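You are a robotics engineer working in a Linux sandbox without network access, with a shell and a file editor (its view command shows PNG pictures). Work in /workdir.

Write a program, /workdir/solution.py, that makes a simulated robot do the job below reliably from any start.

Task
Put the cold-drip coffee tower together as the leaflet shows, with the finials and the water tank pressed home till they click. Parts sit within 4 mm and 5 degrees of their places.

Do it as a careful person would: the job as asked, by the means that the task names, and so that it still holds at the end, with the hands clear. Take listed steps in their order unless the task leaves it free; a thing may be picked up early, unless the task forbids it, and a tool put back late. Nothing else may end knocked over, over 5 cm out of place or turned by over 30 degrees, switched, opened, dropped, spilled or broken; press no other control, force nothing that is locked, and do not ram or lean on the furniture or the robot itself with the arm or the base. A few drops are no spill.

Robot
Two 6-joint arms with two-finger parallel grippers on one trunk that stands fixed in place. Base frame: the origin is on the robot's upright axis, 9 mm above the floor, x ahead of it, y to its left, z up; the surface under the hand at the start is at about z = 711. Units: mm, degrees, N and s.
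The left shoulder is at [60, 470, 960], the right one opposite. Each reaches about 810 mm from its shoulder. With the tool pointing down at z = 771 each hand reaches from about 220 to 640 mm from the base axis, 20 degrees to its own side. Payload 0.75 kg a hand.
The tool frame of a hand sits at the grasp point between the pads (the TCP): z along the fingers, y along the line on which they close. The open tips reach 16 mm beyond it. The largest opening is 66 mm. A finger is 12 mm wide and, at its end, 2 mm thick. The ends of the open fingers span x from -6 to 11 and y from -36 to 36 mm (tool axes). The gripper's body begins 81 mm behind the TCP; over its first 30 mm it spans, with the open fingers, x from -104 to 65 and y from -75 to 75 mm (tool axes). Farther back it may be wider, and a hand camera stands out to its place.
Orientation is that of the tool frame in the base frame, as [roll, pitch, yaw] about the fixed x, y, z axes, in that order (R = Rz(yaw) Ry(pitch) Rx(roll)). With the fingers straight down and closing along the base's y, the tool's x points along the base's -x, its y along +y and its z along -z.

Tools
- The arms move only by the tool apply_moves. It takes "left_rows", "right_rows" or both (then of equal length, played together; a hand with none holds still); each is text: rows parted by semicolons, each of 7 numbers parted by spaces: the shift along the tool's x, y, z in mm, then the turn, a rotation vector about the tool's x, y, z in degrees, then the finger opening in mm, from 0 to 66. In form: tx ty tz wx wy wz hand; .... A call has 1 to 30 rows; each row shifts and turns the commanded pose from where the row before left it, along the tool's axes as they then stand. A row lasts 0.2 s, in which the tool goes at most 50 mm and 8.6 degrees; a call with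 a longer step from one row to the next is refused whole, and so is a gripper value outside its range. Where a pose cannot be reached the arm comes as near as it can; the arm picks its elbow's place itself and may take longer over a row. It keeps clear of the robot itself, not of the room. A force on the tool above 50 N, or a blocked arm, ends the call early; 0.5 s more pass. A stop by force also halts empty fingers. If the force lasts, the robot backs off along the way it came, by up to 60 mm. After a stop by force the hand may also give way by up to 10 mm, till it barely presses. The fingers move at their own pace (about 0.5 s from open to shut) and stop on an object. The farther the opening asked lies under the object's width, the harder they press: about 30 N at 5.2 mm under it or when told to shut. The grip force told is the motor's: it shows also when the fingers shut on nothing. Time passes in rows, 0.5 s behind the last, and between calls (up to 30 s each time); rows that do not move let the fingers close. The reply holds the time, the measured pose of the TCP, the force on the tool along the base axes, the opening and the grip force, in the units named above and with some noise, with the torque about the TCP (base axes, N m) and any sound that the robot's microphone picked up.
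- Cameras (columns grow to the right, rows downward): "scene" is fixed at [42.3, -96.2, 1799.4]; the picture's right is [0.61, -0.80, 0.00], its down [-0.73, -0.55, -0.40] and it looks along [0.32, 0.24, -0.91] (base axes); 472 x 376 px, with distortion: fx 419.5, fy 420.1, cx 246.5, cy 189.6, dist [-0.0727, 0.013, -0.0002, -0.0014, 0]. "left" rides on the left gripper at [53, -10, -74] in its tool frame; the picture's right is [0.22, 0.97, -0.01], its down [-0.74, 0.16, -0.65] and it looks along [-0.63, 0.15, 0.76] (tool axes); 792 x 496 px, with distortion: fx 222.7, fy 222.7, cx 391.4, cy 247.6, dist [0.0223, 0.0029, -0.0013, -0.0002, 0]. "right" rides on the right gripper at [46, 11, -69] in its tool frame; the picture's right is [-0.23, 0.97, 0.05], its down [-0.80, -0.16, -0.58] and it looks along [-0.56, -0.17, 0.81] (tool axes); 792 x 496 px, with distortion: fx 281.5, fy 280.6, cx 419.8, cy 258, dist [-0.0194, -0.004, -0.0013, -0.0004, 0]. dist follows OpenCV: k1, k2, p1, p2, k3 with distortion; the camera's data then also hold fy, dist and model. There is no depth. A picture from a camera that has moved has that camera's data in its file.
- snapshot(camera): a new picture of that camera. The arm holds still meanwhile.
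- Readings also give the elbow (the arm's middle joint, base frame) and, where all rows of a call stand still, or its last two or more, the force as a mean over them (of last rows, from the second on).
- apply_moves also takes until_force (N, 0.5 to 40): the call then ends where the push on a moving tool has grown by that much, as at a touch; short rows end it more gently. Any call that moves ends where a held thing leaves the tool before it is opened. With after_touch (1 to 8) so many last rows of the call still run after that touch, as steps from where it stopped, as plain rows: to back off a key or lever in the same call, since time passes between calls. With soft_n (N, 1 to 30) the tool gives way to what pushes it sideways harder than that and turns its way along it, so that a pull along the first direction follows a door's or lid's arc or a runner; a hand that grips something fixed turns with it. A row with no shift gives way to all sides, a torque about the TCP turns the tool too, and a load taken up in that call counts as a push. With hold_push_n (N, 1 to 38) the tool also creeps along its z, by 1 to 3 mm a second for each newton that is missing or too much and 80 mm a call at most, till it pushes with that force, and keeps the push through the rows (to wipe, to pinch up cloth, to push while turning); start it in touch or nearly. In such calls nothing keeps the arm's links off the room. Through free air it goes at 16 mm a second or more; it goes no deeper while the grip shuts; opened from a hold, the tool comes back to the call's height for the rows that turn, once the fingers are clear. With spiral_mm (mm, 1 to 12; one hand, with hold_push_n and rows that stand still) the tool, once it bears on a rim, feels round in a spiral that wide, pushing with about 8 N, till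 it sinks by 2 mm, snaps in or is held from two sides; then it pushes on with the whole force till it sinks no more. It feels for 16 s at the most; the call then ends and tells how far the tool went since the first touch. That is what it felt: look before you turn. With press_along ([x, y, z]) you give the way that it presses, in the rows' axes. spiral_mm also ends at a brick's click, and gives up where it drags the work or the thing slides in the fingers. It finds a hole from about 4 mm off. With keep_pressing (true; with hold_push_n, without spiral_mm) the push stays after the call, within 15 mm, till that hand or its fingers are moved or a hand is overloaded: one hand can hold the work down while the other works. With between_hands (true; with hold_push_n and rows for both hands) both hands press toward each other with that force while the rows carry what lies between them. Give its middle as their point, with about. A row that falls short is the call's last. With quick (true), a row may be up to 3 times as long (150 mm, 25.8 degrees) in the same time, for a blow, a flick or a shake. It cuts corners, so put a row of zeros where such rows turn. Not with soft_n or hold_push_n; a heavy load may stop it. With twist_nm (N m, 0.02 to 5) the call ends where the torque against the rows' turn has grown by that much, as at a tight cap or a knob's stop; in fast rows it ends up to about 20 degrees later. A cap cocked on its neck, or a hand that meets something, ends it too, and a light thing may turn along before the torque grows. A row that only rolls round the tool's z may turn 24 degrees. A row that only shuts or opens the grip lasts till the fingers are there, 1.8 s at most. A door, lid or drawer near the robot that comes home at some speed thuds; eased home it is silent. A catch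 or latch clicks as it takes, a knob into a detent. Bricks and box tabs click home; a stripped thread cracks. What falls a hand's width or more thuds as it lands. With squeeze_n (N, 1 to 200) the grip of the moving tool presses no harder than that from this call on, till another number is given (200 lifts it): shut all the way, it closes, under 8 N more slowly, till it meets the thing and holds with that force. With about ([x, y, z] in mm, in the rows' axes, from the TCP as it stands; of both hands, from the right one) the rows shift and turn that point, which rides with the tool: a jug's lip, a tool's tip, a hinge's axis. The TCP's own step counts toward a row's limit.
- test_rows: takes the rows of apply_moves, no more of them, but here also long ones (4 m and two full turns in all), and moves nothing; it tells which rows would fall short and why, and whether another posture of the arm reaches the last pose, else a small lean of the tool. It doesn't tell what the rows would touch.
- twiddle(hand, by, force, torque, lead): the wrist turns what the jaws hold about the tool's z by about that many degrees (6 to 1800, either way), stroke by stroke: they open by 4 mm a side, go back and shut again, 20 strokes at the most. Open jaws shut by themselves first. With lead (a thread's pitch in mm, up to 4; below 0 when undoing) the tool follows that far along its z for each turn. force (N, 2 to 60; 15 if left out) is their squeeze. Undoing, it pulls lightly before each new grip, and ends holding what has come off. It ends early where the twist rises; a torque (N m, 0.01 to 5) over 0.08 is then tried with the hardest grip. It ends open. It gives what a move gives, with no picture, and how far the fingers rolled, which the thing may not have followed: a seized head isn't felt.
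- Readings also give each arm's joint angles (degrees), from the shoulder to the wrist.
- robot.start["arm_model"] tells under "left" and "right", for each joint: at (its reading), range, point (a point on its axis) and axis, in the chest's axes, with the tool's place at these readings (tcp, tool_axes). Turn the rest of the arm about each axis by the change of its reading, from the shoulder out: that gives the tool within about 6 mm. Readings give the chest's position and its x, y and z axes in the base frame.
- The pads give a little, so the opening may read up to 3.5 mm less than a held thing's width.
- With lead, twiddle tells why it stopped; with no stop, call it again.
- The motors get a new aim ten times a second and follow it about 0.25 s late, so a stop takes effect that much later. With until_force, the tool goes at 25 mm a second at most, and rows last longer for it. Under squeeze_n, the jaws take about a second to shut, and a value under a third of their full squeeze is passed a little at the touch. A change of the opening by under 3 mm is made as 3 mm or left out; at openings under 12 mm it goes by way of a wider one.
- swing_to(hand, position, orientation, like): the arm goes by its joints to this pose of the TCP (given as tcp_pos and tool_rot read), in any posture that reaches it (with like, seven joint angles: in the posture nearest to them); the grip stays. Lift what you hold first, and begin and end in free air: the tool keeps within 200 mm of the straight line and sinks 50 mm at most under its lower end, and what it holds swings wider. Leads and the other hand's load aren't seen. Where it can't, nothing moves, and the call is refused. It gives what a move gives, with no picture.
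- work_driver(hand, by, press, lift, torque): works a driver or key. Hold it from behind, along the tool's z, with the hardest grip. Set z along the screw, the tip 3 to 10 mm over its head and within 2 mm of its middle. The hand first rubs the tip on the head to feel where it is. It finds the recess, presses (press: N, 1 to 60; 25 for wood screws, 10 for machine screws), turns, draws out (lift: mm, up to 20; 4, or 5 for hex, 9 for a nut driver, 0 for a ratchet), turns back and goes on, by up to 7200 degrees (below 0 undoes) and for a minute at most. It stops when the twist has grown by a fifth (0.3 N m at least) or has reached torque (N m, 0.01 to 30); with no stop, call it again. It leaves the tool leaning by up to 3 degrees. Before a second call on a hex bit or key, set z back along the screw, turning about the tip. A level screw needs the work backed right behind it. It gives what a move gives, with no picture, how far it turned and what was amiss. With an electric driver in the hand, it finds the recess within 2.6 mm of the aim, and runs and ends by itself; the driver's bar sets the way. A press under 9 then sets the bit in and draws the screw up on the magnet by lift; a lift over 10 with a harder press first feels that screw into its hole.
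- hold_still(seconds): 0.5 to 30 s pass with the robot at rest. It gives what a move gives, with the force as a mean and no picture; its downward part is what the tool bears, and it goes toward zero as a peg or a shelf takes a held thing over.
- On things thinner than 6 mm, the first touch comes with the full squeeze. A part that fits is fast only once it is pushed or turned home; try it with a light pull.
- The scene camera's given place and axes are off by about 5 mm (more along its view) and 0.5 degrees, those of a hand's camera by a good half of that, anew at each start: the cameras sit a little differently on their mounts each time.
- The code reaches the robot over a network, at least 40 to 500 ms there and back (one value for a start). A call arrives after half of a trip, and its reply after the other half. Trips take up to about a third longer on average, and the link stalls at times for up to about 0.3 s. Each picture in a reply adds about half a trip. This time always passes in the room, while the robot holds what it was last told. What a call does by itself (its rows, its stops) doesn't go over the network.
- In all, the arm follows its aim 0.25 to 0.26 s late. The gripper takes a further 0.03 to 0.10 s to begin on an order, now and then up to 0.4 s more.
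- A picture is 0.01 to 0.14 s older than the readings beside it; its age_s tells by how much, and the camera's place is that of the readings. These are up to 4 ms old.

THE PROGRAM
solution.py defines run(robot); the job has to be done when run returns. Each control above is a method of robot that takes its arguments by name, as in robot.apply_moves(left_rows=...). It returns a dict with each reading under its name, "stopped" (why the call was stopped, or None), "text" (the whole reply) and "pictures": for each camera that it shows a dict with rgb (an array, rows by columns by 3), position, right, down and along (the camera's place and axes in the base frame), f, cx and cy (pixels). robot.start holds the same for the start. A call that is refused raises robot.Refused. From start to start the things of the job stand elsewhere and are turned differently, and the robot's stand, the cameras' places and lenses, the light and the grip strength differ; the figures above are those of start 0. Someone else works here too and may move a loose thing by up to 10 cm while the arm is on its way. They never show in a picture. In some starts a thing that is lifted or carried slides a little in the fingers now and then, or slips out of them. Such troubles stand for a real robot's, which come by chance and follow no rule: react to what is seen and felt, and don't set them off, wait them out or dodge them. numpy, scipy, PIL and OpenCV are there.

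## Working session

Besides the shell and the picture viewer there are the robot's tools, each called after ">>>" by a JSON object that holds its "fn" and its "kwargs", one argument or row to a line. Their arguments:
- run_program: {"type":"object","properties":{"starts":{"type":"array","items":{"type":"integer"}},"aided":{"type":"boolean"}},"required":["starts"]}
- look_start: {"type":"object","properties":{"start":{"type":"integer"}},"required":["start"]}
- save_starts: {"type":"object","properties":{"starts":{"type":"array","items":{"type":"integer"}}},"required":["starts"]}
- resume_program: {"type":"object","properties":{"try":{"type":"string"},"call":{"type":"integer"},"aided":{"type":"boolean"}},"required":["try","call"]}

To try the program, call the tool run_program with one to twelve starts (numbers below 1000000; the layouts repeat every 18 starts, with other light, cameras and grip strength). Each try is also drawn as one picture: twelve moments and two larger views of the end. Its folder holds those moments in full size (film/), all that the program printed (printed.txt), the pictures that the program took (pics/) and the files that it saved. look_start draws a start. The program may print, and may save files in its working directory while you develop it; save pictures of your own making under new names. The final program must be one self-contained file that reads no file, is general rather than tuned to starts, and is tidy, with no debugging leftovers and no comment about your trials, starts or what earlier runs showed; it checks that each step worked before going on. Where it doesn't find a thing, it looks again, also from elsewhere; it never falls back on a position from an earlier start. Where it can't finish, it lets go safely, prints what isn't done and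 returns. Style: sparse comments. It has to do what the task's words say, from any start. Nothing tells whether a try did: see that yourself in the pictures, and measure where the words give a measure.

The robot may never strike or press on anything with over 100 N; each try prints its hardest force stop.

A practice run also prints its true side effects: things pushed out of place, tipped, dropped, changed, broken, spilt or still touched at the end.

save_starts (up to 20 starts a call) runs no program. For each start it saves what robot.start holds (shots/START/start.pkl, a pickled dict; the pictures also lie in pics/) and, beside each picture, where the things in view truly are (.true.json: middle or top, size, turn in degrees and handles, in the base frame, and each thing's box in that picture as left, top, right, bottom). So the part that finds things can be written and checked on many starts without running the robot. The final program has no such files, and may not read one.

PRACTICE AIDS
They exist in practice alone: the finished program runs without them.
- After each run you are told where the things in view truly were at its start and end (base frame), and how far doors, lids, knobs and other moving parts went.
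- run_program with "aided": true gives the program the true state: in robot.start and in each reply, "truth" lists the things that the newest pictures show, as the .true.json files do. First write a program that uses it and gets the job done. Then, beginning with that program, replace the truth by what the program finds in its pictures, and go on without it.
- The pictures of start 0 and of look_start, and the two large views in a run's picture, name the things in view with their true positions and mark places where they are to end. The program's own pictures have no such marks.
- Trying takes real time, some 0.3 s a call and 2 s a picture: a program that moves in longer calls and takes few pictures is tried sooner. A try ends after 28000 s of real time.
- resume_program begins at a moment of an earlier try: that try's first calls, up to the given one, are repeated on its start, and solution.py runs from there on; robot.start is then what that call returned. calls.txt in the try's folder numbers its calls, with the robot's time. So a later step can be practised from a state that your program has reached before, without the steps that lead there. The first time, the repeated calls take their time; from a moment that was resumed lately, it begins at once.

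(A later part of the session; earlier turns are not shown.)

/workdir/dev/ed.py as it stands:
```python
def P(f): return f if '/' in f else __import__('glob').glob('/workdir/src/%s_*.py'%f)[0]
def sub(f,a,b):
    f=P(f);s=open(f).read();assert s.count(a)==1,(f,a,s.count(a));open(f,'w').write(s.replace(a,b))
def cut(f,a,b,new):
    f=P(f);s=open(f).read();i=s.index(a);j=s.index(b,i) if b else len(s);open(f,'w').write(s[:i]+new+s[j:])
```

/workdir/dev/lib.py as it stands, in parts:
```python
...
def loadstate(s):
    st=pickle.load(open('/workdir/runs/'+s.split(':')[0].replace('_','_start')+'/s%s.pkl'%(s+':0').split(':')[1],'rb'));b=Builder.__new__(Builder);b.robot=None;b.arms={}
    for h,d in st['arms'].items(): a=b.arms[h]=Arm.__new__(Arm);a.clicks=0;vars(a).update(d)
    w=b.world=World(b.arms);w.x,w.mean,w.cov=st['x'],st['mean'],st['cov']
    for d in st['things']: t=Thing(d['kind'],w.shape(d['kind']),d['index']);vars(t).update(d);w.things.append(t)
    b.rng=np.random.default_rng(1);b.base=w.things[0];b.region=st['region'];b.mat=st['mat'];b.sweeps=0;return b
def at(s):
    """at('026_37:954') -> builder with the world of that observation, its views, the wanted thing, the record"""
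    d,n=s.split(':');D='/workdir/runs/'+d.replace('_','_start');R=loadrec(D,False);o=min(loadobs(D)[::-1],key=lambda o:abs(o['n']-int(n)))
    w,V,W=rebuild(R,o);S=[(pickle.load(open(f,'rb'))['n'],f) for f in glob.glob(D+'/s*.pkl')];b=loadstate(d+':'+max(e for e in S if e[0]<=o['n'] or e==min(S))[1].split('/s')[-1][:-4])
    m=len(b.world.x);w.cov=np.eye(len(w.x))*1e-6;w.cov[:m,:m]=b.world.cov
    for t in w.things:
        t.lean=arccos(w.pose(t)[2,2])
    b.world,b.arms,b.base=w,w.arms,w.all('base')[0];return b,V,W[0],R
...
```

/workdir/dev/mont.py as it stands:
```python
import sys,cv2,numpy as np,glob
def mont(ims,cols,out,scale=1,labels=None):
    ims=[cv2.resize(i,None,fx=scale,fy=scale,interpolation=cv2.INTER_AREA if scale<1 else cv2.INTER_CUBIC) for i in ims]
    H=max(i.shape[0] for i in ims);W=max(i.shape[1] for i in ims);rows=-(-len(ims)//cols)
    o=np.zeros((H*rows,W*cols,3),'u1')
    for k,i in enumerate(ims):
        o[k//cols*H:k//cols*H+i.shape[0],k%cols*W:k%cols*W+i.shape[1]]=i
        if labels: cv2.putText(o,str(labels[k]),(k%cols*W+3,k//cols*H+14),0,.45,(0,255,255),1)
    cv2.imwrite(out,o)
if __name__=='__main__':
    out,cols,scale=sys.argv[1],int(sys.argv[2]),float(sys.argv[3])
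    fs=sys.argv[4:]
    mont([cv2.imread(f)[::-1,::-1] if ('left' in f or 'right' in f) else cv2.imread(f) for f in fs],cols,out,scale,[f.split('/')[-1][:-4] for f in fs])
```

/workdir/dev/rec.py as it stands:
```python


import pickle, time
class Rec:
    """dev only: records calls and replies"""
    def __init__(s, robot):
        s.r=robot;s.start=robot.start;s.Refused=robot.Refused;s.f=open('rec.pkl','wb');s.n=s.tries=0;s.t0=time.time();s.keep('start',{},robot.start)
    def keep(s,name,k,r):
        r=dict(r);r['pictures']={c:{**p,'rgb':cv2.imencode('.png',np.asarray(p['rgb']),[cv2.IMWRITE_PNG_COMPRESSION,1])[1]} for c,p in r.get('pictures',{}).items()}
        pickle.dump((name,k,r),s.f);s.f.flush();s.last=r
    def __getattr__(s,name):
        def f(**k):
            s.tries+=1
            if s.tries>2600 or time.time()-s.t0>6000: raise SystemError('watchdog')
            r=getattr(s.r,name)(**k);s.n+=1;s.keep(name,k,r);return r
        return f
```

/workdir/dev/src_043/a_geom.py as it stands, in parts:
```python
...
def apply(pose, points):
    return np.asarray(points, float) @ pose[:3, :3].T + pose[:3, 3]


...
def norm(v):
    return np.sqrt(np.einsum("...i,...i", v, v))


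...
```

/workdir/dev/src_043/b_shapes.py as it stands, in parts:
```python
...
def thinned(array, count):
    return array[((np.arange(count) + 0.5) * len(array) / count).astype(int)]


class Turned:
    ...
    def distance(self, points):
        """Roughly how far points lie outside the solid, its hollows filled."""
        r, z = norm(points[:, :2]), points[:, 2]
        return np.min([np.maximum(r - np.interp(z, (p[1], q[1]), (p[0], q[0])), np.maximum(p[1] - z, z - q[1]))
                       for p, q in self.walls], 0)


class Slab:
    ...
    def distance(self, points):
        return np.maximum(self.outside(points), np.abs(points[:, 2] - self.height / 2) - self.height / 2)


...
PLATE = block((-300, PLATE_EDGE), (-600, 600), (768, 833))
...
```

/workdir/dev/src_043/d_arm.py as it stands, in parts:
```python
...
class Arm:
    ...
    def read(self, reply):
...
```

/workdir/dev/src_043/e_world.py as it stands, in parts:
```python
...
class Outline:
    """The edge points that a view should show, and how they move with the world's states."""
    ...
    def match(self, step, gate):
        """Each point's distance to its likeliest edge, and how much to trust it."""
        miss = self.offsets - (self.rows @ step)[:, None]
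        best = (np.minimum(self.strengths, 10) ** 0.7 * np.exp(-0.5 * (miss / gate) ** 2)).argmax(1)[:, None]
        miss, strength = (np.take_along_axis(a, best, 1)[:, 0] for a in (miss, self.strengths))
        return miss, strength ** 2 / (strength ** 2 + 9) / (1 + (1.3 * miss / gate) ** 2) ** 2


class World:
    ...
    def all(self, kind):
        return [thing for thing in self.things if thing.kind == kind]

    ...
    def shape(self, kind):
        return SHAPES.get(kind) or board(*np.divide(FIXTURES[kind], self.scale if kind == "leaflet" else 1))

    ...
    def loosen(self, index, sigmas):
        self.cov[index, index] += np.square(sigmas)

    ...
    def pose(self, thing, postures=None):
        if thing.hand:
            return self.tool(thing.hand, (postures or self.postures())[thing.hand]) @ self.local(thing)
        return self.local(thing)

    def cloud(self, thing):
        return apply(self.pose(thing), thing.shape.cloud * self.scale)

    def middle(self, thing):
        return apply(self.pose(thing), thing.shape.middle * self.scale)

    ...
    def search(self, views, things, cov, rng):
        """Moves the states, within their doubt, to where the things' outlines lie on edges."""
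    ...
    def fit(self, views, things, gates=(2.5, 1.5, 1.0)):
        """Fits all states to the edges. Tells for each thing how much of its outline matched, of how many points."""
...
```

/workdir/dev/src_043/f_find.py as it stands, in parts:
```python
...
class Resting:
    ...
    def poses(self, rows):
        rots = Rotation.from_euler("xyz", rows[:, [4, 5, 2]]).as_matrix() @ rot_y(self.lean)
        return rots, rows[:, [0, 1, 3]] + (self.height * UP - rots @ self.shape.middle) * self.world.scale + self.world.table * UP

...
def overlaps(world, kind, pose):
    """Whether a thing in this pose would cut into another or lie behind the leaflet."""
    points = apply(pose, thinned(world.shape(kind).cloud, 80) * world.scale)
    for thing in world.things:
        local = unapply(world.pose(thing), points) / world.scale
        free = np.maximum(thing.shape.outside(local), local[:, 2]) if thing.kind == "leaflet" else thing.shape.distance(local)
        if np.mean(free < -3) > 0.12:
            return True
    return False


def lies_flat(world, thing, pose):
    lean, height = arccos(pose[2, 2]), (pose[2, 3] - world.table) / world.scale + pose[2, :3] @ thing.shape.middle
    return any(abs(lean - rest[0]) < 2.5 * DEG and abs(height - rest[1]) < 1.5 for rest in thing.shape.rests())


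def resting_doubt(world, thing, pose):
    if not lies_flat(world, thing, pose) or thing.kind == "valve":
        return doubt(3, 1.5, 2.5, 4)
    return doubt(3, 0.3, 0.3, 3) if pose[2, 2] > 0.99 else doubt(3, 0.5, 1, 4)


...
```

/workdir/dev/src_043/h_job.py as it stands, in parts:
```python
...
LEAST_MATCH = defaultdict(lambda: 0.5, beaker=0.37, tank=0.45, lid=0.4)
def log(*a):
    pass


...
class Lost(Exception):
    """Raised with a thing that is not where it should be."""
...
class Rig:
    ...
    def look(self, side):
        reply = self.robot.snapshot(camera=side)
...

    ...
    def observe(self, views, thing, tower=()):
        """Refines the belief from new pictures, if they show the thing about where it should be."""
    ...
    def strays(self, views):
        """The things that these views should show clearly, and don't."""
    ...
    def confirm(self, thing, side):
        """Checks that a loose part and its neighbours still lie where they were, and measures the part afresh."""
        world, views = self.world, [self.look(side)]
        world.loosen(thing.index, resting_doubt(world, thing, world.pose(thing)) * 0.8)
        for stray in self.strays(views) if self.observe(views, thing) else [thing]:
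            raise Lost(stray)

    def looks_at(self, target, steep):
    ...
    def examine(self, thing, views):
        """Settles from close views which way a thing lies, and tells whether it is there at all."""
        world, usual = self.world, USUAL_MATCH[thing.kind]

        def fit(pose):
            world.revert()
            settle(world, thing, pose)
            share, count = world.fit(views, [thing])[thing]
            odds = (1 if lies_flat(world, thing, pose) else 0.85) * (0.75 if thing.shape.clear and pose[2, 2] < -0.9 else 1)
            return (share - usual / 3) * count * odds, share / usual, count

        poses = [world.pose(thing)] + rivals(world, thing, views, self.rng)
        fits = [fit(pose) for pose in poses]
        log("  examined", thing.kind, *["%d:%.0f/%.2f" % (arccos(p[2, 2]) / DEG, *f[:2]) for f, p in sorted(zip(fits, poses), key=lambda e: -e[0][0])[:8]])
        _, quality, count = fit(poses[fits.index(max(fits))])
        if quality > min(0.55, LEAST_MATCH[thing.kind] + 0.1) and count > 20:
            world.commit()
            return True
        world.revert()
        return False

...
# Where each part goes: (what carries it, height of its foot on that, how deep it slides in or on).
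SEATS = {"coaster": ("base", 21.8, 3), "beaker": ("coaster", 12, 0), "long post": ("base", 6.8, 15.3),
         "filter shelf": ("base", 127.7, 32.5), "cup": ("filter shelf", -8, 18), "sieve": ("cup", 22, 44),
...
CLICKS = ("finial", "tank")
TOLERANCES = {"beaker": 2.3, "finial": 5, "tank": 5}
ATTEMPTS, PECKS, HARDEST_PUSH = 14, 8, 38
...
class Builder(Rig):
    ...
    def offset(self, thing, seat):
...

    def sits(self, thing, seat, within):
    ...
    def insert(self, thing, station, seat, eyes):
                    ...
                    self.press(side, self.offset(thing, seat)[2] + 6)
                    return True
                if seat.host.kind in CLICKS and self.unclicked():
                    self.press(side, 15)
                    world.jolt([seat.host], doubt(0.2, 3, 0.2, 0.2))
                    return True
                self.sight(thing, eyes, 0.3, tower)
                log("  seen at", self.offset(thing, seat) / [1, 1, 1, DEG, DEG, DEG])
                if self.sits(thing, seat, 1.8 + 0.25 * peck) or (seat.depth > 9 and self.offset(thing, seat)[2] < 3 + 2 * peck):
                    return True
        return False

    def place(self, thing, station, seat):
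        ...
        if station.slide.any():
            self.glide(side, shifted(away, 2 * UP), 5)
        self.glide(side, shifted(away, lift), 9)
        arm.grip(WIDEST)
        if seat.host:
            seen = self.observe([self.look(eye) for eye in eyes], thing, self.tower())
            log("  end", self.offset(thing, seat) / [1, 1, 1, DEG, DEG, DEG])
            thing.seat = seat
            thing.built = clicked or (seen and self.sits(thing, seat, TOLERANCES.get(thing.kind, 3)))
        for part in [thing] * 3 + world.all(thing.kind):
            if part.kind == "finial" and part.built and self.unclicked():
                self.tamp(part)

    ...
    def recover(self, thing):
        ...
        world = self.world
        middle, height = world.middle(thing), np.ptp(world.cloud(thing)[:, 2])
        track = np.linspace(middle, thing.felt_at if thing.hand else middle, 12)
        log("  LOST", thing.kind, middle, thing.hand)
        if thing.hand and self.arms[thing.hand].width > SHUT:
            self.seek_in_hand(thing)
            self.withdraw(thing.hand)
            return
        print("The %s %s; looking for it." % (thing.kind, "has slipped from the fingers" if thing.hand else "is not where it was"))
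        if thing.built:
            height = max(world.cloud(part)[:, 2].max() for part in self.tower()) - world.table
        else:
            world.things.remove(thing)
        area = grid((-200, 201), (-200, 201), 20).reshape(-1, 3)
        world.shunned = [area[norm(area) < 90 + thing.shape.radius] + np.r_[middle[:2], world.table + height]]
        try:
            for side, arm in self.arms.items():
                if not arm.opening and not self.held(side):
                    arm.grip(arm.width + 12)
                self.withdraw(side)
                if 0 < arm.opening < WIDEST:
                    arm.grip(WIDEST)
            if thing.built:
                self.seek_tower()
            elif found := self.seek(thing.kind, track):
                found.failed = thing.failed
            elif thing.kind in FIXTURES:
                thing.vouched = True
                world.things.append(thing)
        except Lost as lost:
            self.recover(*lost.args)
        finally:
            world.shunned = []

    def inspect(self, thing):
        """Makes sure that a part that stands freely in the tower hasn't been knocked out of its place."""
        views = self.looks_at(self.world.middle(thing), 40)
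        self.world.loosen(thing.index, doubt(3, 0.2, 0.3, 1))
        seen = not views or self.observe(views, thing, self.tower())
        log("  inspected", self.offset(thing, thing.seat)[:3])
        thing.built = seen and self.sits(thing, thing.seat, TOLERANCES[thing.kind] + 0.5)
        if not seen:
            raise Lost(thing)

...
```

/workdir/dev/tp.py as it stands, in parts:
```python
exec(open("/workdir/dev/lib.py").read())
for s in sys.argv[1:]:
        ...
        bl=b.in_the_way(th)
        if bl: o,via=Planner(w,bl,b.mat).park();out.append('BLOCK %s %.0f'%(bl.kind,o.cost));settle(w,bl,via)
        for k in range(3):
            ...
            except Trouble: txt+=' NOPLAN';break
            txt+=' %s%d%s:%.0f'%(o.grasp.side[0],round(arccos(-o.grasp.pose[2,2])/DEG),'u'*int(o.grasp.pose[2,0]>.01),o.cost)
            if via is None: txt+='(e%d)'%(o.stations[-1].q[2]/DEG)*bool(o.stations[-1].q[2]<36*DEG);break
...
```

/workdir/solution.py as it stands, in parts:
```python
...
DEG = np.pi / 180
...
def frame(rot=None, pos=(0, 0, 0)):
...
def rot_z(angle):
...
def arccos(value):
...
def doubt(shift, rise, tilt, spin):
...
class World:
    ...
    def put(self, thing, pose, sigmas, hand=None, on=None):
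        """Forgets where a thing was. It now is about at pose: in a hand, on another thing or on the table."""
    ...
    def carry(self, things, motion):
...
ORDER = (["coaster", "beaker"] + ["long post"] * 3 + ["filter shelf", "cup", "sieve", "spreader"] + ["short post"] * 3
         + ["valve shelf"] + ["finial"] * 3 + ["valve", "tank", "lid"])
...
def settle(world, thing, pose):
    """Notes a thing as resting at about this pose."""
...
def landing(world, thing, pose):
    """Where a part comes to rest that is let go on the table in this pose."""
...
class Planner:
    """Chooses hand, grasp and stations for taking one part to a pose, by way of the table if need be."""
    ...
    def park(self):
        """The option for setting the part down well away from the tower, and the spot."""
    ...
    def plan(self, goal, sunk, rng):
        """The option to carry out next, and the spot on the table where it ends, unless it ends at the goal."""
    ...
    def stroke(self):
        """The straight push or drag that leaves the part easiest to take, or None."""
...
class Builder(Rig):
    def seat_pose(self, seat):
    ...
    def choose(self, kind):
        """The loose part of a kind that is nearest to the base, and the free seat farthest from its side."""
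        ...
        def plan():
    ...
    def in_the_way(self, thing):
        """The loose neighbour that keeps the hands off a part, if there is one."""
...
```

View /workdir/v/a.png

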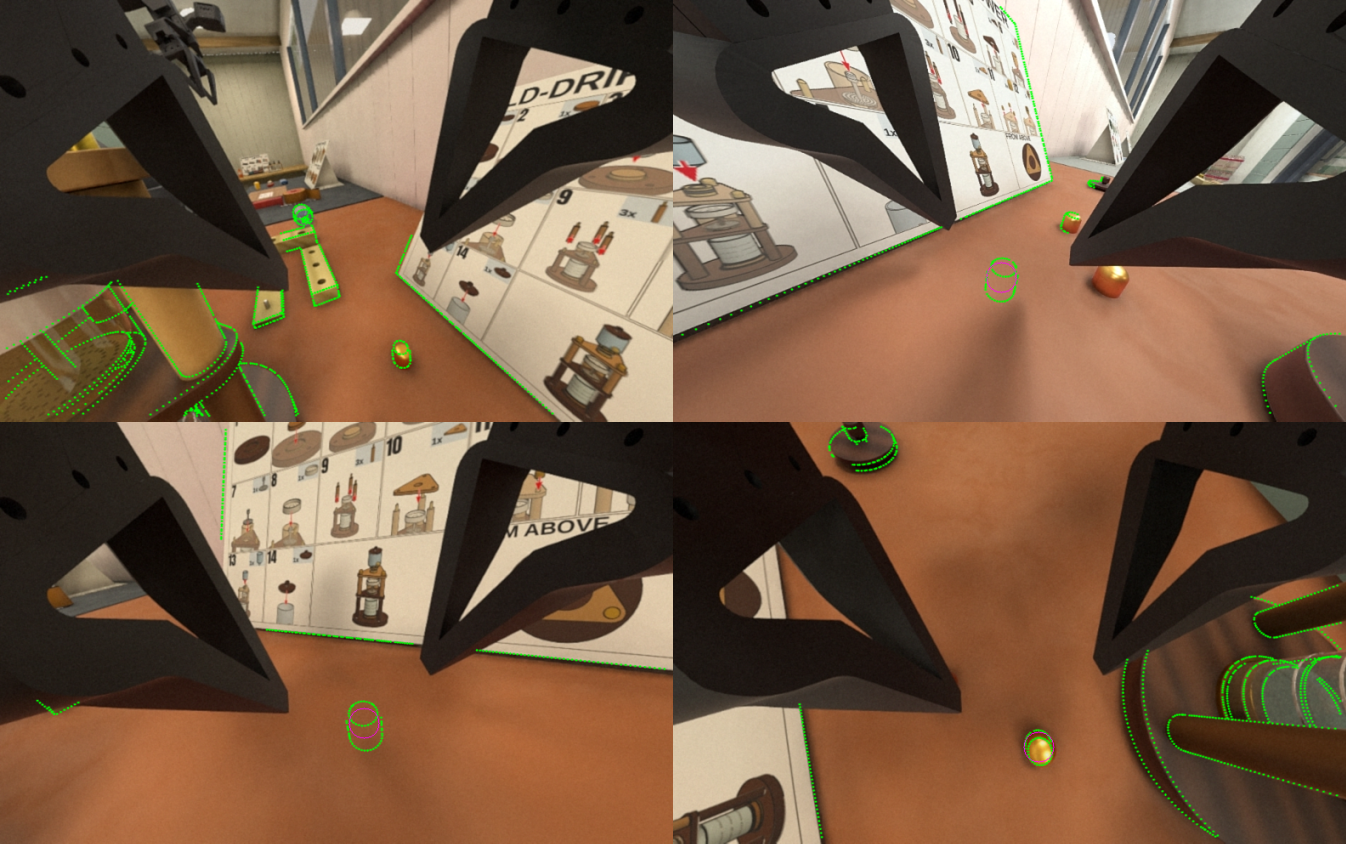

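```bash
cd /workdir; cat > /tmp/g.py <<'E'
import glob,re,collections
D=collections.defaultdict(list);Z=[]
for f in sorted(glob.glob('runs/0[234]*/log.txt')):
    L=open(f).read().splitlines()
    for i,l in enumerate(L):
        if re.search(r'obs \D+ 0.00 ',l): Z.append(f.split('/')[1].replace('start','')+':'+l.split()[0].split('/')[0]+l.split()[2])
        m=re.search(r'examined (\D+) \d+:(-?\d+)/([-\d.]+)',l)
        if m and f>'runs/029' and i+1<len(L) and 'found' in L[i+1]:
            nxt=[x for x in L[i+2:] if 'obs '+m[1] in x or 'LOST '+m[1] in x][:3]
            ok=len(nxt)==3 and not any('BAD' in x or 'LOST' in x for x in nxt)
            if int(m[2])<45: D[m[1],ok].append('%s/%s'%(m[2],m[3]))
for k,v in sorted(D.items()): print(k,' '.join(v))
print(Z)
E
python3 /tmp/g.py
```

```text
('finial', False) 38/1.18 43/1.21 6/0.67 10/0.70 10/0.73 6/0.64 16/1.04 10/0.79 10/0.72 7/0.65 13/0.79 15/0.82 10/0.70 6/0.62 13/0.83
('finial', True) 37/1.32 20/1.19 34/1.56 43/1.28 24/1.25 32/1.44 30/1.13 44/1.13 25/1.29 25/1.40 20/0.92 35/1.21 30/1.03
('spreader', False) 28/0.62 42/0.62 29/0.56
['045_158:626finial', '045_158:652finial', '045_158:680finial', '045_158:707finial']
```

```bash
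cd /workdir; cat > /tmp/e.py <<'E'
exec(open('/workdir/dev/ed.py').read())
sub('h','''        """Checks that a loose part and its neighbours still lie where they were, and measures the part afresh."""
        world, views = self.world, [self.look(side)]
        world.loosen(thing.index, resting_doubt(world, thing, world.pose(thing)) * 0.8)
        for stray in self.strays(views) if self.observe(views, thing) else [thing]:
            raise Lost(stray)
''','''        """Checks that what the hand sees of a loose part and its neighbours is where it was, and measures the part afresh."""
        world, views = self.world, [self.look(side)]
        if len(Outline(world, *views, [thing]).uv) >= 20:
            world.loosen(thing.index, resting_doubt(world, thing, world.pose(thing)) * 0.8)
            if not self.observe(views, thing):
                raise Lost(thing)
        for stray in self.strays(views):
            raise Lost(stray)
''')
sub('h','''            odds = (1 if lies_flat(world, thing, pose) else 0.85) * (0.75 if thing.shape.clear and pose[2, 2] < -0.9 else 1)
            return (share - usual / 3) * count * odds, share / usual, count
''','''            odds = (1 if lies_flat(world, thing, pose) else 0.85) * (0.75 if thing.shape.clear and pose[2, 2] < -0.9 else 1)
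            sunk = max(0, world.table - world.cloud(thing)[:, 2].min())
            return (share - usual / 3) * count * odds / (1 + (sunk / 6) ** 2), share / usual
''')
sub('h','''        _, quality, count = fit(poses[fits.index(max(fits))])
        if quality > min(0.55, LEAST_MATCH[thing.kind] + 0.1) and count > 20:''','''        score, quality = fit(poses[fits.index(max(fits))])
        if quality > min(0.55, LEAST_MATCH[thing.kind] + 0.1) and score > 12:''')
sub('h','''                found.failed = thing.failed
''','''                # If it lay there all along, the grasp was at fault.
                unmoved = thing.grasp and not thing.hand and norm(world.middle(found) - middle) < 6
                found.failed = thing.failed + [thing.grasp] * bool(unmoved)
''')
sub('f','''    points = apply(pose, thinned(world.shape(kind).cloud, 80) * world.scale)
    for thing in world.things:''','''    points = apply(pose, thinned(world.shape(kind).cloud, 80) * world.scale)
    if any(norm(world.cloud(twin).mean(0) - points.mean(0)) < 12 for twin in world.all(kind)):
        return True
    for thing in world.things:''')
sub('f','''    """Whether a thing in this pose would cut into another or lie behind the leaflet."""''','''    """Whether a thing in this pose is known already, would cut into another or lie behind the leaflet."""''')
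sub('h','''"beaker": ("coaster", 12, 0), "long post"''','''"beaker": ("base", 33.8, 0), "long post"''')
sub('h','''TOLERANCES = {"beaker": 2.3, "finial": 5, "tank": 5}''','''TOLERANCES = defaultdict(lambda: 3, beaker=1.8, finial=5, tank=5)''')
sub('h','''                if self.sits(thing, seat, 1.8 + 0.25 * peck) or (seat.depth > 9 and self.offset(thing, seat)[2] < 3 + 2 * peck):
''','''                guided = seat.depth > 9 and self.offset(thing, seat)[2] < 3 + 2 * peck
                if guided or self.sits(thing, seat, 0.6 * TOLERANCES[thing.kind] + 0.25 * peck):
''')
sub('h','TOLERANCES.get(thing.kind, 3)','TOLERANCES[thing.kind]')
sub('h','TOLERANCES[thing.kind] + 0.5)','TOLERANCES[thing.kind] + 0.9)')
E
python3 /tmp/e.py; cat > /tmp/g.py <<'E'
import glob,re,numpy as np
S=[]
for f in sorted(glob.glob('runs/0[34]*/log.txt')):
    cur=None
    for l in open(f):
        m=re.match(r'\d+/\d+ ([A-Z][A-Z ]+) (left|right)',l)
        if m: cur=m[1]
        v=lambda: np.array(re.search(r'\[(.*?)\]',l)[1].split(),float)
        if 'seen at' in l: seen=v()
        if '  end ' in l and cur=='BEAKER': S.append((seen[2],np.linalg.norm(seen[3:])/1.4,v()[2],np.linalg.norm(v()[3:])/1.4))
S=np.array(S);print(len(S));print(np.percentile(S,[25,50,75,90,97,100],axis=0).round(1))
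E
python3 /tmp/g.py
```

```text
66
[[-0.3  0.1 -0.7  0.2]
 [ 0.2  0.2  0.1  0.3]
 [ 0.5  0.3  0.5  0.5]
 [ 0.6  0.4  0.7  0.8]
 [ 0.9  0.6  1.   0.9]
 [ 1.   0.9  1.1  1.3]]
```

```bash
cd /workdir; python3 dev/ev.py 045 | cut -c1-330; for n in 142 151 1069 147 152 154 155 157 159 160 161; do echo "== $n"; grep "BAD\|TROUBLE\|STOP\|refused\|RELAY\|WIDTH\|SLID\|false\|stray\|PUSH\|cost [1-9][0-9]\|  at [2-9]" runs/045_start$n/log.txt | cut -c1-130; done
```

```text
045_1069 291 T:no hand can bring filter s | 291 LOST filter shelf | 318 T:no hand can bring filter s | 318 PUSH | 346 LOST filter shelf 
045_142 164 LOST tank | 740 peck finial 
045_147 116 peck coasterx2 | 170 peck beakerx3 | 652 LOST valve shelf | 966 peck lid 
045_151 290 T:no hand can bring filter s | 290 LOST filter shelf | 313 T:no hand can bring filter s | 313 PUSH | 341 LOST filter shelf | 839 LOST valve* 
045_152 277 peck long 
045_154 700 LOST finial 
045_155 112 peck coasterx2 | 133 LOST beaker | 296 peck longx3 | 373 peck filterS 
045_157 290 peck long | 352 LOST tank 
045_158 626 LOST finialx5 | 820 stray valve | 840 LOST finial* | 1008 LOST finialx2 | 1109 TAMP | 1150 SLID | 1162 LOST finialx5 | 1294 LOST tank | 1324 T:no hand can bring finial t | 1324 LOST finialx2 | 1382 false finial | 1400 LOST finial | 1425 false finial | 1454 T:no hand can bring finial t | 1454 LOST finialx2 | 1538 fals
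045_159 667 TAMPx3 
045_160 737 TAMPx2 
045_161 147 peck beaker | 277 peck long | 558 LOST short post* 
== 142
== 151
290/517   TROUBLE no hand can bring the filter shelf to its place
313/517   TROUBLE no hand can bring the filter shelf to its place
313/517   PUSH left [59.9 -2.7  0. ] 1
839/1516   WIDTH 0.0
852/1519 VALVE left lean 80  cost 13.6 skew 0
868/1571   refused [ 54.4  20.5 103.2  12.1  61.5  47.1] [-38.5 -50.  155.7 -89.4 -56.7  76. ]
== 1069
291/386   TROUBLE no hand can bring the filter shelf to its place
318/386   TROUBLE no hand can bring the filter shelf to its place
318/386   PUSH left [ 58.1 -15.2   0. ] 1
== 147
127/168   at 2 [ 0.9  1.1  2.3  0.8 -0.8  0.1]
178/229   at 2 [-1.3  1.7 -0.2 -0.1  0.   0.2]
652/839   obs valve shelf 0.03 tower 1.00 BAD
== 152
== 154
574/864   refused [ 50.1 -34.9 114.9  18.5  62.3  42.8] [  66.2   31.9   53.4  -15.5   83.9 -128. ]
700/1052   obs finial 0.18 tower 1.00 BAD
== 155
119/177   at 2 [-0.2  0.3  0.3  0.4  0.1 -0.1]
133/181   obs beaker 0.03 tower 1.00 BAD
304/447   at 2 [ 0.1  0.3 13.4  0.8  0.   0.2]
315/459   at 3 [0.2 0.2 0.4 0.5 0.4 0.3]
666/934 FINIAL right lean 40 up cost 12.9 skew 0
878/1250   refused [-21.9  22.4  79.7  32.2  30.6  13.2] [-35.5   5.5 115.1  78.9 -49.4 -60.2]
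== 157
661/896 FINIAL right lean 30  cost 10.9 skew 0
== 159
358/559 SIEVE left lean 30  cost 10.9 skew 0
== 160
== 161
558/933   WIDTH 0.0
```

```bash
cd /workdir; awk '/BEAKER/{f=1} /LONG POST/{f=0} f' runs/045_start147/log.txt | awk '/to seat/{f=1} f' | grep -v "searched\|in hand" | cut -c1-120; awk '/BEAKER/{f=1} /LONG POST/{f=0} f' runs/045_start161/log.txt | awk '/to seat/{f=1} f' | grep -v "searched\|in hand" | cut -c1-120
```

```text
149/197   to seat
155/197   obs beaker 0.76 tower 0.95 
156/209     glide [-0.5  0.3 -1.2  0.2  0.1 -0.1] [0.2 0.1 0.8] 
158/209   obs beaker 0.72 tower 0.88 
159/212       inch [-0.2 -0.5 -5. ] step 2.5 owed 0.3 [-0.5  3.6 -1.2] 
160/213       inch [-0.2  1.8 -3.2] step 2.5 owed 1.0 [-1.3  1.8 -0.1] 
161/214       inch [ 1.2 -1.4  0.1] step 2.2 owed -0.4 [ 1.5 -0.6  0.2] 
161/214   at 0 [-1.2  1.4 -0.2  0.3  0.1  0. ]
163/214   obs beaker 0.81 tower 0.89 
163/214   seen at [-1.4  1.4  0.   0.4  0.1  0. ]
164/216     glide [ 0.4  0.4 -0.9  0.   0.2 -0.1] [-0.7  0.4 -4.4] 
166/216   obs beaker 0.74 tower 0.91 
167/219       inch [-0.8  0.3 -6.2] step 2.5 owed 1.4 [-2.8  2.9 -0.4] 
168/220       inch [ 0.2  2.7 -3.2] step 2.5 owed 0.4 [ 1.  -1.1  0. ] 
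169/221       inch [ 2.1 -0.8 -1. ] step 2.2 owed 0.4 [ 3.3 -5.  -2.9] 
170/222       inch [-2.2 -0.3  0.2] step 1.3 owed 0.4 [-2.8  3.9 -0.2] 
170/222   at 1 [ 2.2  0.3 -0.2 -0.1  0.  -0. ]
172/222   obs beaker 0.74 tower 0.88 
172/222   seen at [ 2.2  0.2 -0.4 -0.   0.2  0. ]
173/225     glide [ 1.5  1.4 -0.8  0.1  0.2  0.1] [ 3.6 -4.9 -3.4] 
175/225   obs beaker 0.80 tower 0.92 
176/227       inch [ 0.2 -0.1 -2.7] step 2.5 owed -2.0 [-2.   4.3 -0.4] 
177/228       inch [-0.3  1.9 -3. ] step 2.2 owed 2.4 [-0.2  1.   0. ] 
178/229       inch [ 1.3 -1.7  0.2] step 2.2 owed 0.7 [ 1.4 -3.3 -3.9] 
178/229   at 2 [-1.3  1.7 -0.2 -0.1  0.   0.2]
180/229   obs beaker 0.79 tower 0.87 
180/229   seen at [-1.1  1.9 -0.3  0.  -0.   0. ]
182/235     glide [ 0.4  0.4 -0.5  0.2 -0.   0.1] [-1.2  0.2 -2.4] 
185/235   obs beaker 0.70 tower 0.94 
185/235   end [-0.6  2.3 -0.2  0.9 -0.4  0. ]
185/235 BEAKER left lean 20  cost 0.6 skew 0
188/235   obs beaker 0.93 tower 1.00 
188/235    near
189/244     glide [-0.1  0.  -0.3 -0.1  0.1 -0.2] [ 0.5 -1.9  1.2] 
190/244   obs beaker 0.82 tower 1.00 
190/244    near
191/247     glide [ 1.  -0.   0.5  0.2 -0.  -0.1] [-0.7  0.1  1.3] 
192/248       inch [-0.3 -0.  -5.5] step 5.3 owed 0.3 [ 1.5 -1.6  2.2] 
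193/249       inch [ 1.   0.9 -3.3] step 2.8 owed 0.7 [ 1.1 -0.8  1.8] 
194/250       inch [0.5 0.2 0.2] step 2.2 owed -0.8 [ 0.5 -1.3  1.6] 
195/251   grip 56.4 of 56.8 [-0.2  0.6 -0.2 -0.1  0.  -0.1]
196/254     glide [ 0.5  3.1 -3.4  0.3  0.1  0.6] [ 0.1  0.5 -3.8] 
197/254   obs beaker 0.90 tower 1.00 
197/254   to seat
201/254   obs beaker 0.77 tower 1.04 
202/263     glide [-0.3 -1.   0.5  0.2  0.1 -0.1] [ 1.5 -0.8  0.5] 
204/263   obs beaker 0.75 tower 0.93 
205/266       inch [-0.6  0.4 -6.2] step 2.5 owed 0.1 [-0.4 -2.  -0.2] 
206/267       inch [-0.3 -0.3 -3.3] step 2.5 owed -0.3 [ 1.2 -0.7  0. ] 
207/268       inch [-0.2 -0.5 -0.7] step 2.2 owed -0.3 [ 1.1 -1.2 -0.1] 
208/269       inch [-0.7  1.8 -0.7] step 1.0 owed 1.0 [-0.5  2.1  0.3] 
208/269   at 0 [ 0.7 -1.8  0.6 -0.4 -0.1 -0.1]
210/269   obs beaker 0.84 tower 0.90 
210/269   seen at [ 0.9 -2.   0.8 -0.5 -0.4  0. ]
211/272     glide [-1.5  0.5 -1.7 -0.1  0.1 -0. ] [-0.3 -0.3 -4.2] 
213/272   obs beaker 0.71 tower 0.92 
214/274       inch [-0.8  0.3 -6.4] step 2.5 owed 2.8 [-1.2  1.   0. ] 
215/275       inch [-0.3 -1.9 -2.5] step 2.5 owed 0.6 [ 0.7 -1.7  0.6] 
216/276       inch [0.3 0.5 0.2] step 2.2 owed -0.1 [-1.5  4.4 -0.8] 
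216/276   at 1 [-0.3 -0.5 -0.2  0.  -0.1  0.1]
218/276   obs beaker 0.73 tower 0.89 
218/276   seen at [-0.7 -0.2 -0.1  0.2  0.1  0. ]
220/282     glide [-0.7 -1.   0.2 -0.5 -0.2 -0.1] [-0.4 -0.4 -2. ] 
223/282   obs beaker 0.76 tower 0.97 
223/282   end [-0.5  0.2 -0.6  0.  -0.4  0. ]
223/282 saved 2
125/214   to seat
131/214   obs beaker 0.65 tower 1.01 
132/230     glide [-0.8 -0.8 -0.4 -0.2 -0.1 -0. ] [ 0.3 -1.4  1.3] 
134/230   obs beaker 0.62 tower 0.93 
135/233       inch [-0.7  0.1 -6.1] step 2.5 owed 0.8 [ 0. -1.  1.] 
136/235       inch [-0.1 -1.  -2.3] step 2.5 owed -0.8 [1.2 1.  1. ] 
137/236       inch [-0.6  1.9 -1.3] step 2.2 owed 1.2 [-1.6  5.4  0.1] 
138/238       inch [ 0.2 -0.9 -0. ] step 1.6 owed 1.2 [ 2.9 -6.  -2. ] 
138/238   at 0 [-0.2  0.9 -0.1 -0.3 -0.5  0. ]
140/238   obs beaker 0.66 tower 0.94 
140/238   seen at [-0.6  1.8  0.1  0.6  0.2  0. ]
141/241     glide [-0.8  1.8 -3.3  0.5  0.1 -0. ] [ 1.8 -3.7 -2.4] 
143/241   obs beaker 0.71 tower 0.95 
144/245       inch [-0.5  2.4 -5.1] step 2.2 owed 3.0 [-1.4  2.9 -0.2] 
145/246       inch [ 0.5 -0.2 -1.6] step 2.5 owed 1.1 [ 3.4 -5.8 -2.6] 
146/248       inch [-1.3  1.5 -2.1] step 1.9 owed 3.2 [-2.9  2.9  0.7] 
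147/249       inch [ 0.6 -0.7  0.1] step 2.2 owed 2.2 [ 3.6 -6.4 -0.7] 
147/249   at 1 [-0.6  0.7 -0.2 -0.9 -0.2 -0.1]
149/249   obs beaker 0.69 tower 0.96 
149/249   seen at [-0.4  0.6 -0.1 -1.  -0.1 -0. ]
151/255     glide [-0.8 -0.  -1.9  0.2  0.2 -0.1] [ 0.3  0.  -2.7] 
154/255   obs beaker 0.68 tower 0.98 
154/255   end [-1.2  1.4  0.3  0.2 -0.7  0. ]
154/255 saved 2
```

```bash
cd /workdir; cat > /tmp/g.py <<'E'
import glob,re,numpy as np
np.set_printoptions(precision=2,suppress=True,linewidth=160)
R=[];per={}
for f in sorted(glob.glob('runs/0[34]*/log.txt')):
    seq=[];
    for l in open(f):
        m=re.search(r'inch \[(.*?)\] step ([\d.]+)',l)
        if m: seq.append(np.r_[np.array(m[1].split(),float),float(m[2])]);continue
        if 'grip ' in l and len(seq)>=3 and abs(seq[0][:2]).max()<6:   # free descents in pick
            for k in range(2,len(seq)): R.append(np.r_[seq[k][:2],seq[k-1][:2],seq[k-2][:2],seq[k][3]]);per.setdefault(f,[]).append(R[-1])
        seq=[]
R=np.array(R);print(len(R))
for j in (0,1):
    A=np.c_[R[:,2+j],R[:,4+j]];c=np.linalg.lstsq(A,R[:,j],rcond=None)[0]
    print('xy'[j],'std',R[:,j].std().round(2),'rho1',np.corrcoef(R[:,j],R[:,2+j])[0,1].round(2),'rho2',np.corrcoef(R[:,j],R[:,4+j])[0,1].round(2),c,(R[:,j]-A@c).std().round(2))
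for lo,hi in ((0,1.5),(1.5,2.3),(2.3,4),(4,7)):
    s=(R[:,6]>lo)&(R[:,6]<=hi);print(lo,hi,s.sum(),R[s,:2].std(0))
P=np.array([[np.array(v)[:,:2].std(),np.corrcoef(np.array(v)[:,:2].ravel(),np.array(v)[:,2:4].ravel())[0,1]] for v in per.values() if len(v)>20])
print(P[np.argsort(P[:,0])][::4].T)
E
python3 /tmp/g.py
```

```text
3147
x std 2.1 rho1 0.46 rho2 0.21 [ 0.46 -0.01] 1.87
y std 1.57 rho1 0.44 rho2 0.18 [ 0.44 -0.01] 1.41
0 1.5 326 [0.7  0.61]
1.5 2.3 1698 [0.68 0.59]
2.3 4 486 [1.17 0.9 ]
4 7 637 [4.39 3.22]
[[ 0.42  0.53  0.59  0.67  0.72  1.65  1.72  1.85  1.92  1.94  1.99  2.04  2.09  2.14  2.61  4.41]
 [ 0.09 -0.23 -0.2  -0.37 -0.26  0.27  0.37  0.45  0.31  0.37  0.38  0.47  0.38  0.47  0.48  0.67]]
```

```bash
cd /workdir; sed -i "s/abs(seq\[0\]\[:2\]).max()<6/abs(np.array(seq)[:,:2]).max()<4.5/" /tmp/g.py; python3 /tmp/g.py
```

```text
2237
x std 0.68 rho1 -0.16 rho2 -0.12 [-0.17 -0.13] 0.66
y std 0.58 rho1 -0.03 rho2 -0.08 [-0.03 -0.08] 0.58
0 1.5 268 [0.72 0.64]
1.5 2.3 1393 [0.66 0.58]
2.3 4 333 [0.66 0.56]
4 7 243 [0.74 0.57]
[[ 0.42  0.49  0.53  0.55  0.58  0.59  0.6   0.61  0.63  0.66  0.67  0.7   0.72  0.8 ]
 [ 0.09  0.06 -0.23 -0.17  0.16  0.18  0.09 -0.34  0.11 -0.35 -0.37 -0.03 -0.26 -0.41]]
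```

```bash
cd /workdir; cat > /tmp/e.py <<'E'
exec(open('/workdir/dev/ed.py').read())
sub('h','0.6 * TOLERANCES[thing.kind] + 0.25 * peck','(0.6 + 0.08 * peck) * TOLERANCES[thing.kind]')
sub('h','''        print("The %s %s; looking for it." % (thing.kind, "has slipped from the fingers" if thing.hand else "is not where it was"))
''','''        print("Looking afresh for the %s%s." % (thing.kind, ", which has slipped from the fingers" * bool(thing.hand)))
''')
E
python3 /tmp/e.py; cat dev/th.py; cat > /tmp/g.py <<'E'
import glob,re,numpy as np
out=[]
for f in sorted(glob.glob('runs/0[234]*/log.txt')):
    if f.split('/')[1][:3] in('039','040') or f<'runs/026': continue
    L=open(f).read().splitlines();done=False
    for i,l in enumerate(L):
        m=re.search(r'LOST (\D+) \[(.*?)\] None',l)
        if m and not done:
            k='tower' if m[1]=='base' else m[1]
            n=next((re.search(r'\[(.*?)\]',x) for x in L[i:i+40] if 'found '+k in x),None)
            if n:
                d=np.array(n[1].split(),float)[:2]-np.array(m[2].split(),float)[:2]
                if np.hypot(*d)>8: out.append('%s %s(%d,%d)'%(f.split('start')[1].split('/')[0],m[1],*d));done=True
print(len(out),'; '.join(dict.fromkeys(out)))
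E
python3 /tmp/g.py
```

```text
"""follow_slide on recorded observations"""
from lib import *
runs=sorted(glob.glob('/workdir/runs/03[1-5]_*/obs.pkl'))[int(sys.argv[1])::2];n=0
def log(*a): print(D[14:],o['n'],*a,flush=True)
import lib;lib.log=log
for f in runs:
    D=f[:-8];R=loadrec(D,False)
    for o in loadobs(D):
        if not o['ok'] or not o['things'][o['wanted'][0]][3]: continue
        w,V,(t,)=rebuild(R,o);b=Builder.__new__(Builder);b.world=w;b.rng=np.random.default_rng(n);n+=1
        w.cov=o['prior'][1].copy();w.fit(V,[t],(1.0,));w.commit();b.follow_slide(t,V)
print(n)
40 47 finial(-1,8); 50 long post(27,0); 42 long post(-8,2); 45 sieve(-19,146); 50 long post(-7,35); 51 tank(-19,17); 52 valve(-9,4); 54 valve(-59,43); 55 finial(3,55); 58 spreader(56,76); 59 sieve(17,94); 60 valve(-17,932); 70 spreader(-137,274); 72 coaster(-70,-41); 76 finial(58,22); 78 beaker(-87,10); 83 coaster(69,-44); 73 valve shelf(-12,-10); 81 valve(24,82); 82 valve shelf(-14,7); 86 finial(54,9); 88 cup(-12,-89); 90 filter shelf(71,-41); 96 finial(2,82); 101 coaster(66,-37); 87 spreader(-81,4); 91 base(-7,-7); 94 finial(-60,-38); 112 filter shelf(-54,-30); 117 filter shelf(55,32); 123 finial(-38,-37); 124 cup(-15,80); 125 coaster(82,-35); 126 valve shelf(-38,-88); 126 valve shelf(-39,-88); 147 valve shelf(-73,18); 154 finial(-70,-40); 155 beaker(-10,-59); 157 tank(45,52); 158 finial(43,63)
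```

```bash
cd /workdir; cat > dev/tz.py <<'E'
"""planner fuzz: each part is moved by up to 10 cm just before it is taken"""
exec(open("/workdir/dev/lib.py").read())
rng=np.random.default_rng(int(sys.argv[1]));T0=time.time();N=0
S='037_126 037_127 032_92 033_93 037_112 033_95 032_96 032_79 033_98 037_117 037_118 037_119 037_121 037_122 037_123 037_124 037_125'.split()
def attempt(b,kind):
    w=b.world;txt='';worst=0
    for k in range(6):
        th,seat=b.choose(kind);bl=b.in_the_way(th)
        try:
            if bl: o,via=Planner(w,bl,b.mat).park();txt+=' BLOCK %s %.0f'%(bl.kind,o.cost);settle(w,bl,landing(w,bl,via));continue
            o,via=Planner(w,th,b.mat).plan(b.seat_pose(seat),seat.depth,b.rng)
        except Trouble:
            m=bl or th;s=Planner(w,m,b.mat).stroke()
            if not s: return txt+' STUCK'
            txt+=' push%d'%s.drags;w.carry([m],frame(None,s.shift));continue
        txt+=' %s%d%s:%.0f'%(o.grasp.side[0],round(arccos(-o.grasp.pose[2,2])/DEG),'u'*int(o.grasp.pose[2,0]>.01),o.cost);worst=max(worst,o.cost)
        if via is None: return txt*bool(worst>16 or 'push' in txt or 'BLOCK' in txt)
        th.waits.append(via);settle(w,th,landing(w,th,via));txt+='>'
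    return txt+' LOOP'
for s in itertools.cycle(S):
    b=loadstate(s);w=b.world
    for t in w.things: t.shape=w.shape(t.kind);t.failed=[];t.waits=[]
    for th in itertools.islice(iter(b.hemmed_in,None),4): settle(w,th,Planner(w,th,b.mat).park()[1])
    for step,kind in enumerate(ORDER):
        if time.time()-T0>float(sys.argv[2]): print(N,'cases');sys.exit()
        for rep in range(0 if 'post' in kind else 1):
            c=copy.deepcopy(b);th=c.choose(kind)[0];others=np.vstack([c.world.cloud(t) for t in c.world.things if t is not th])
            for k in range(40):
                d=rot_z(rng.uniform(0,6.3))[:,0]*rng.uniform(50,100);cl=c.world.cloud(th)+d
                if cKDTree(others[:,:2]).query(cl[:,:2])[0].min()>8 and cl.mean(0)[0]>165: break
            else: continue
            c.world.carry([th],frame(None,d))
            for t in c.world.all(kind):
                if t is not th and not t.built: c.world.things.remove(t)
            p=c.world.middle(th)[:2];keep=pickle.dumps(c);txt=attempt(c,kind);N+=1
            if txt: print(N,s,kind,p.round(),(p-w.middle(b.base)[:2]).round(),txt,flush=True)
            if 'STUCK' in txt or 'LOOP' in txt: open('/tmp/z%s_%d.pkl'%(sys.argv[1],N),'wb').write(keep)
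        th,seat=b.choose(kind);w.put(th,b.seat_pose(seat),doubt(1,1,1,1),on=seat.host);th.built=True
E
python3 dev/build.py | tail -1; cp solution.py dev/final_046.py; cp -r src dev/src_046; python3 dev/build.py dev/rec.py dev/e2.py | tail -1
cd dev; export OMP_NUM_THREADS=1 OPENBLAS_NUM_THREADS=1; (SRC=/workdir/dev/src_046 nohup nice -n 19 python3 tz.py 1 3000 > /tmp/tz1.txt 2>&1 &) ; sleep 45; cat /tmp/tz1.txt
```

```text
2422 lines; long: []
8 037_126 finial [575.  78.] [ 146. -111.]  STUCK
```

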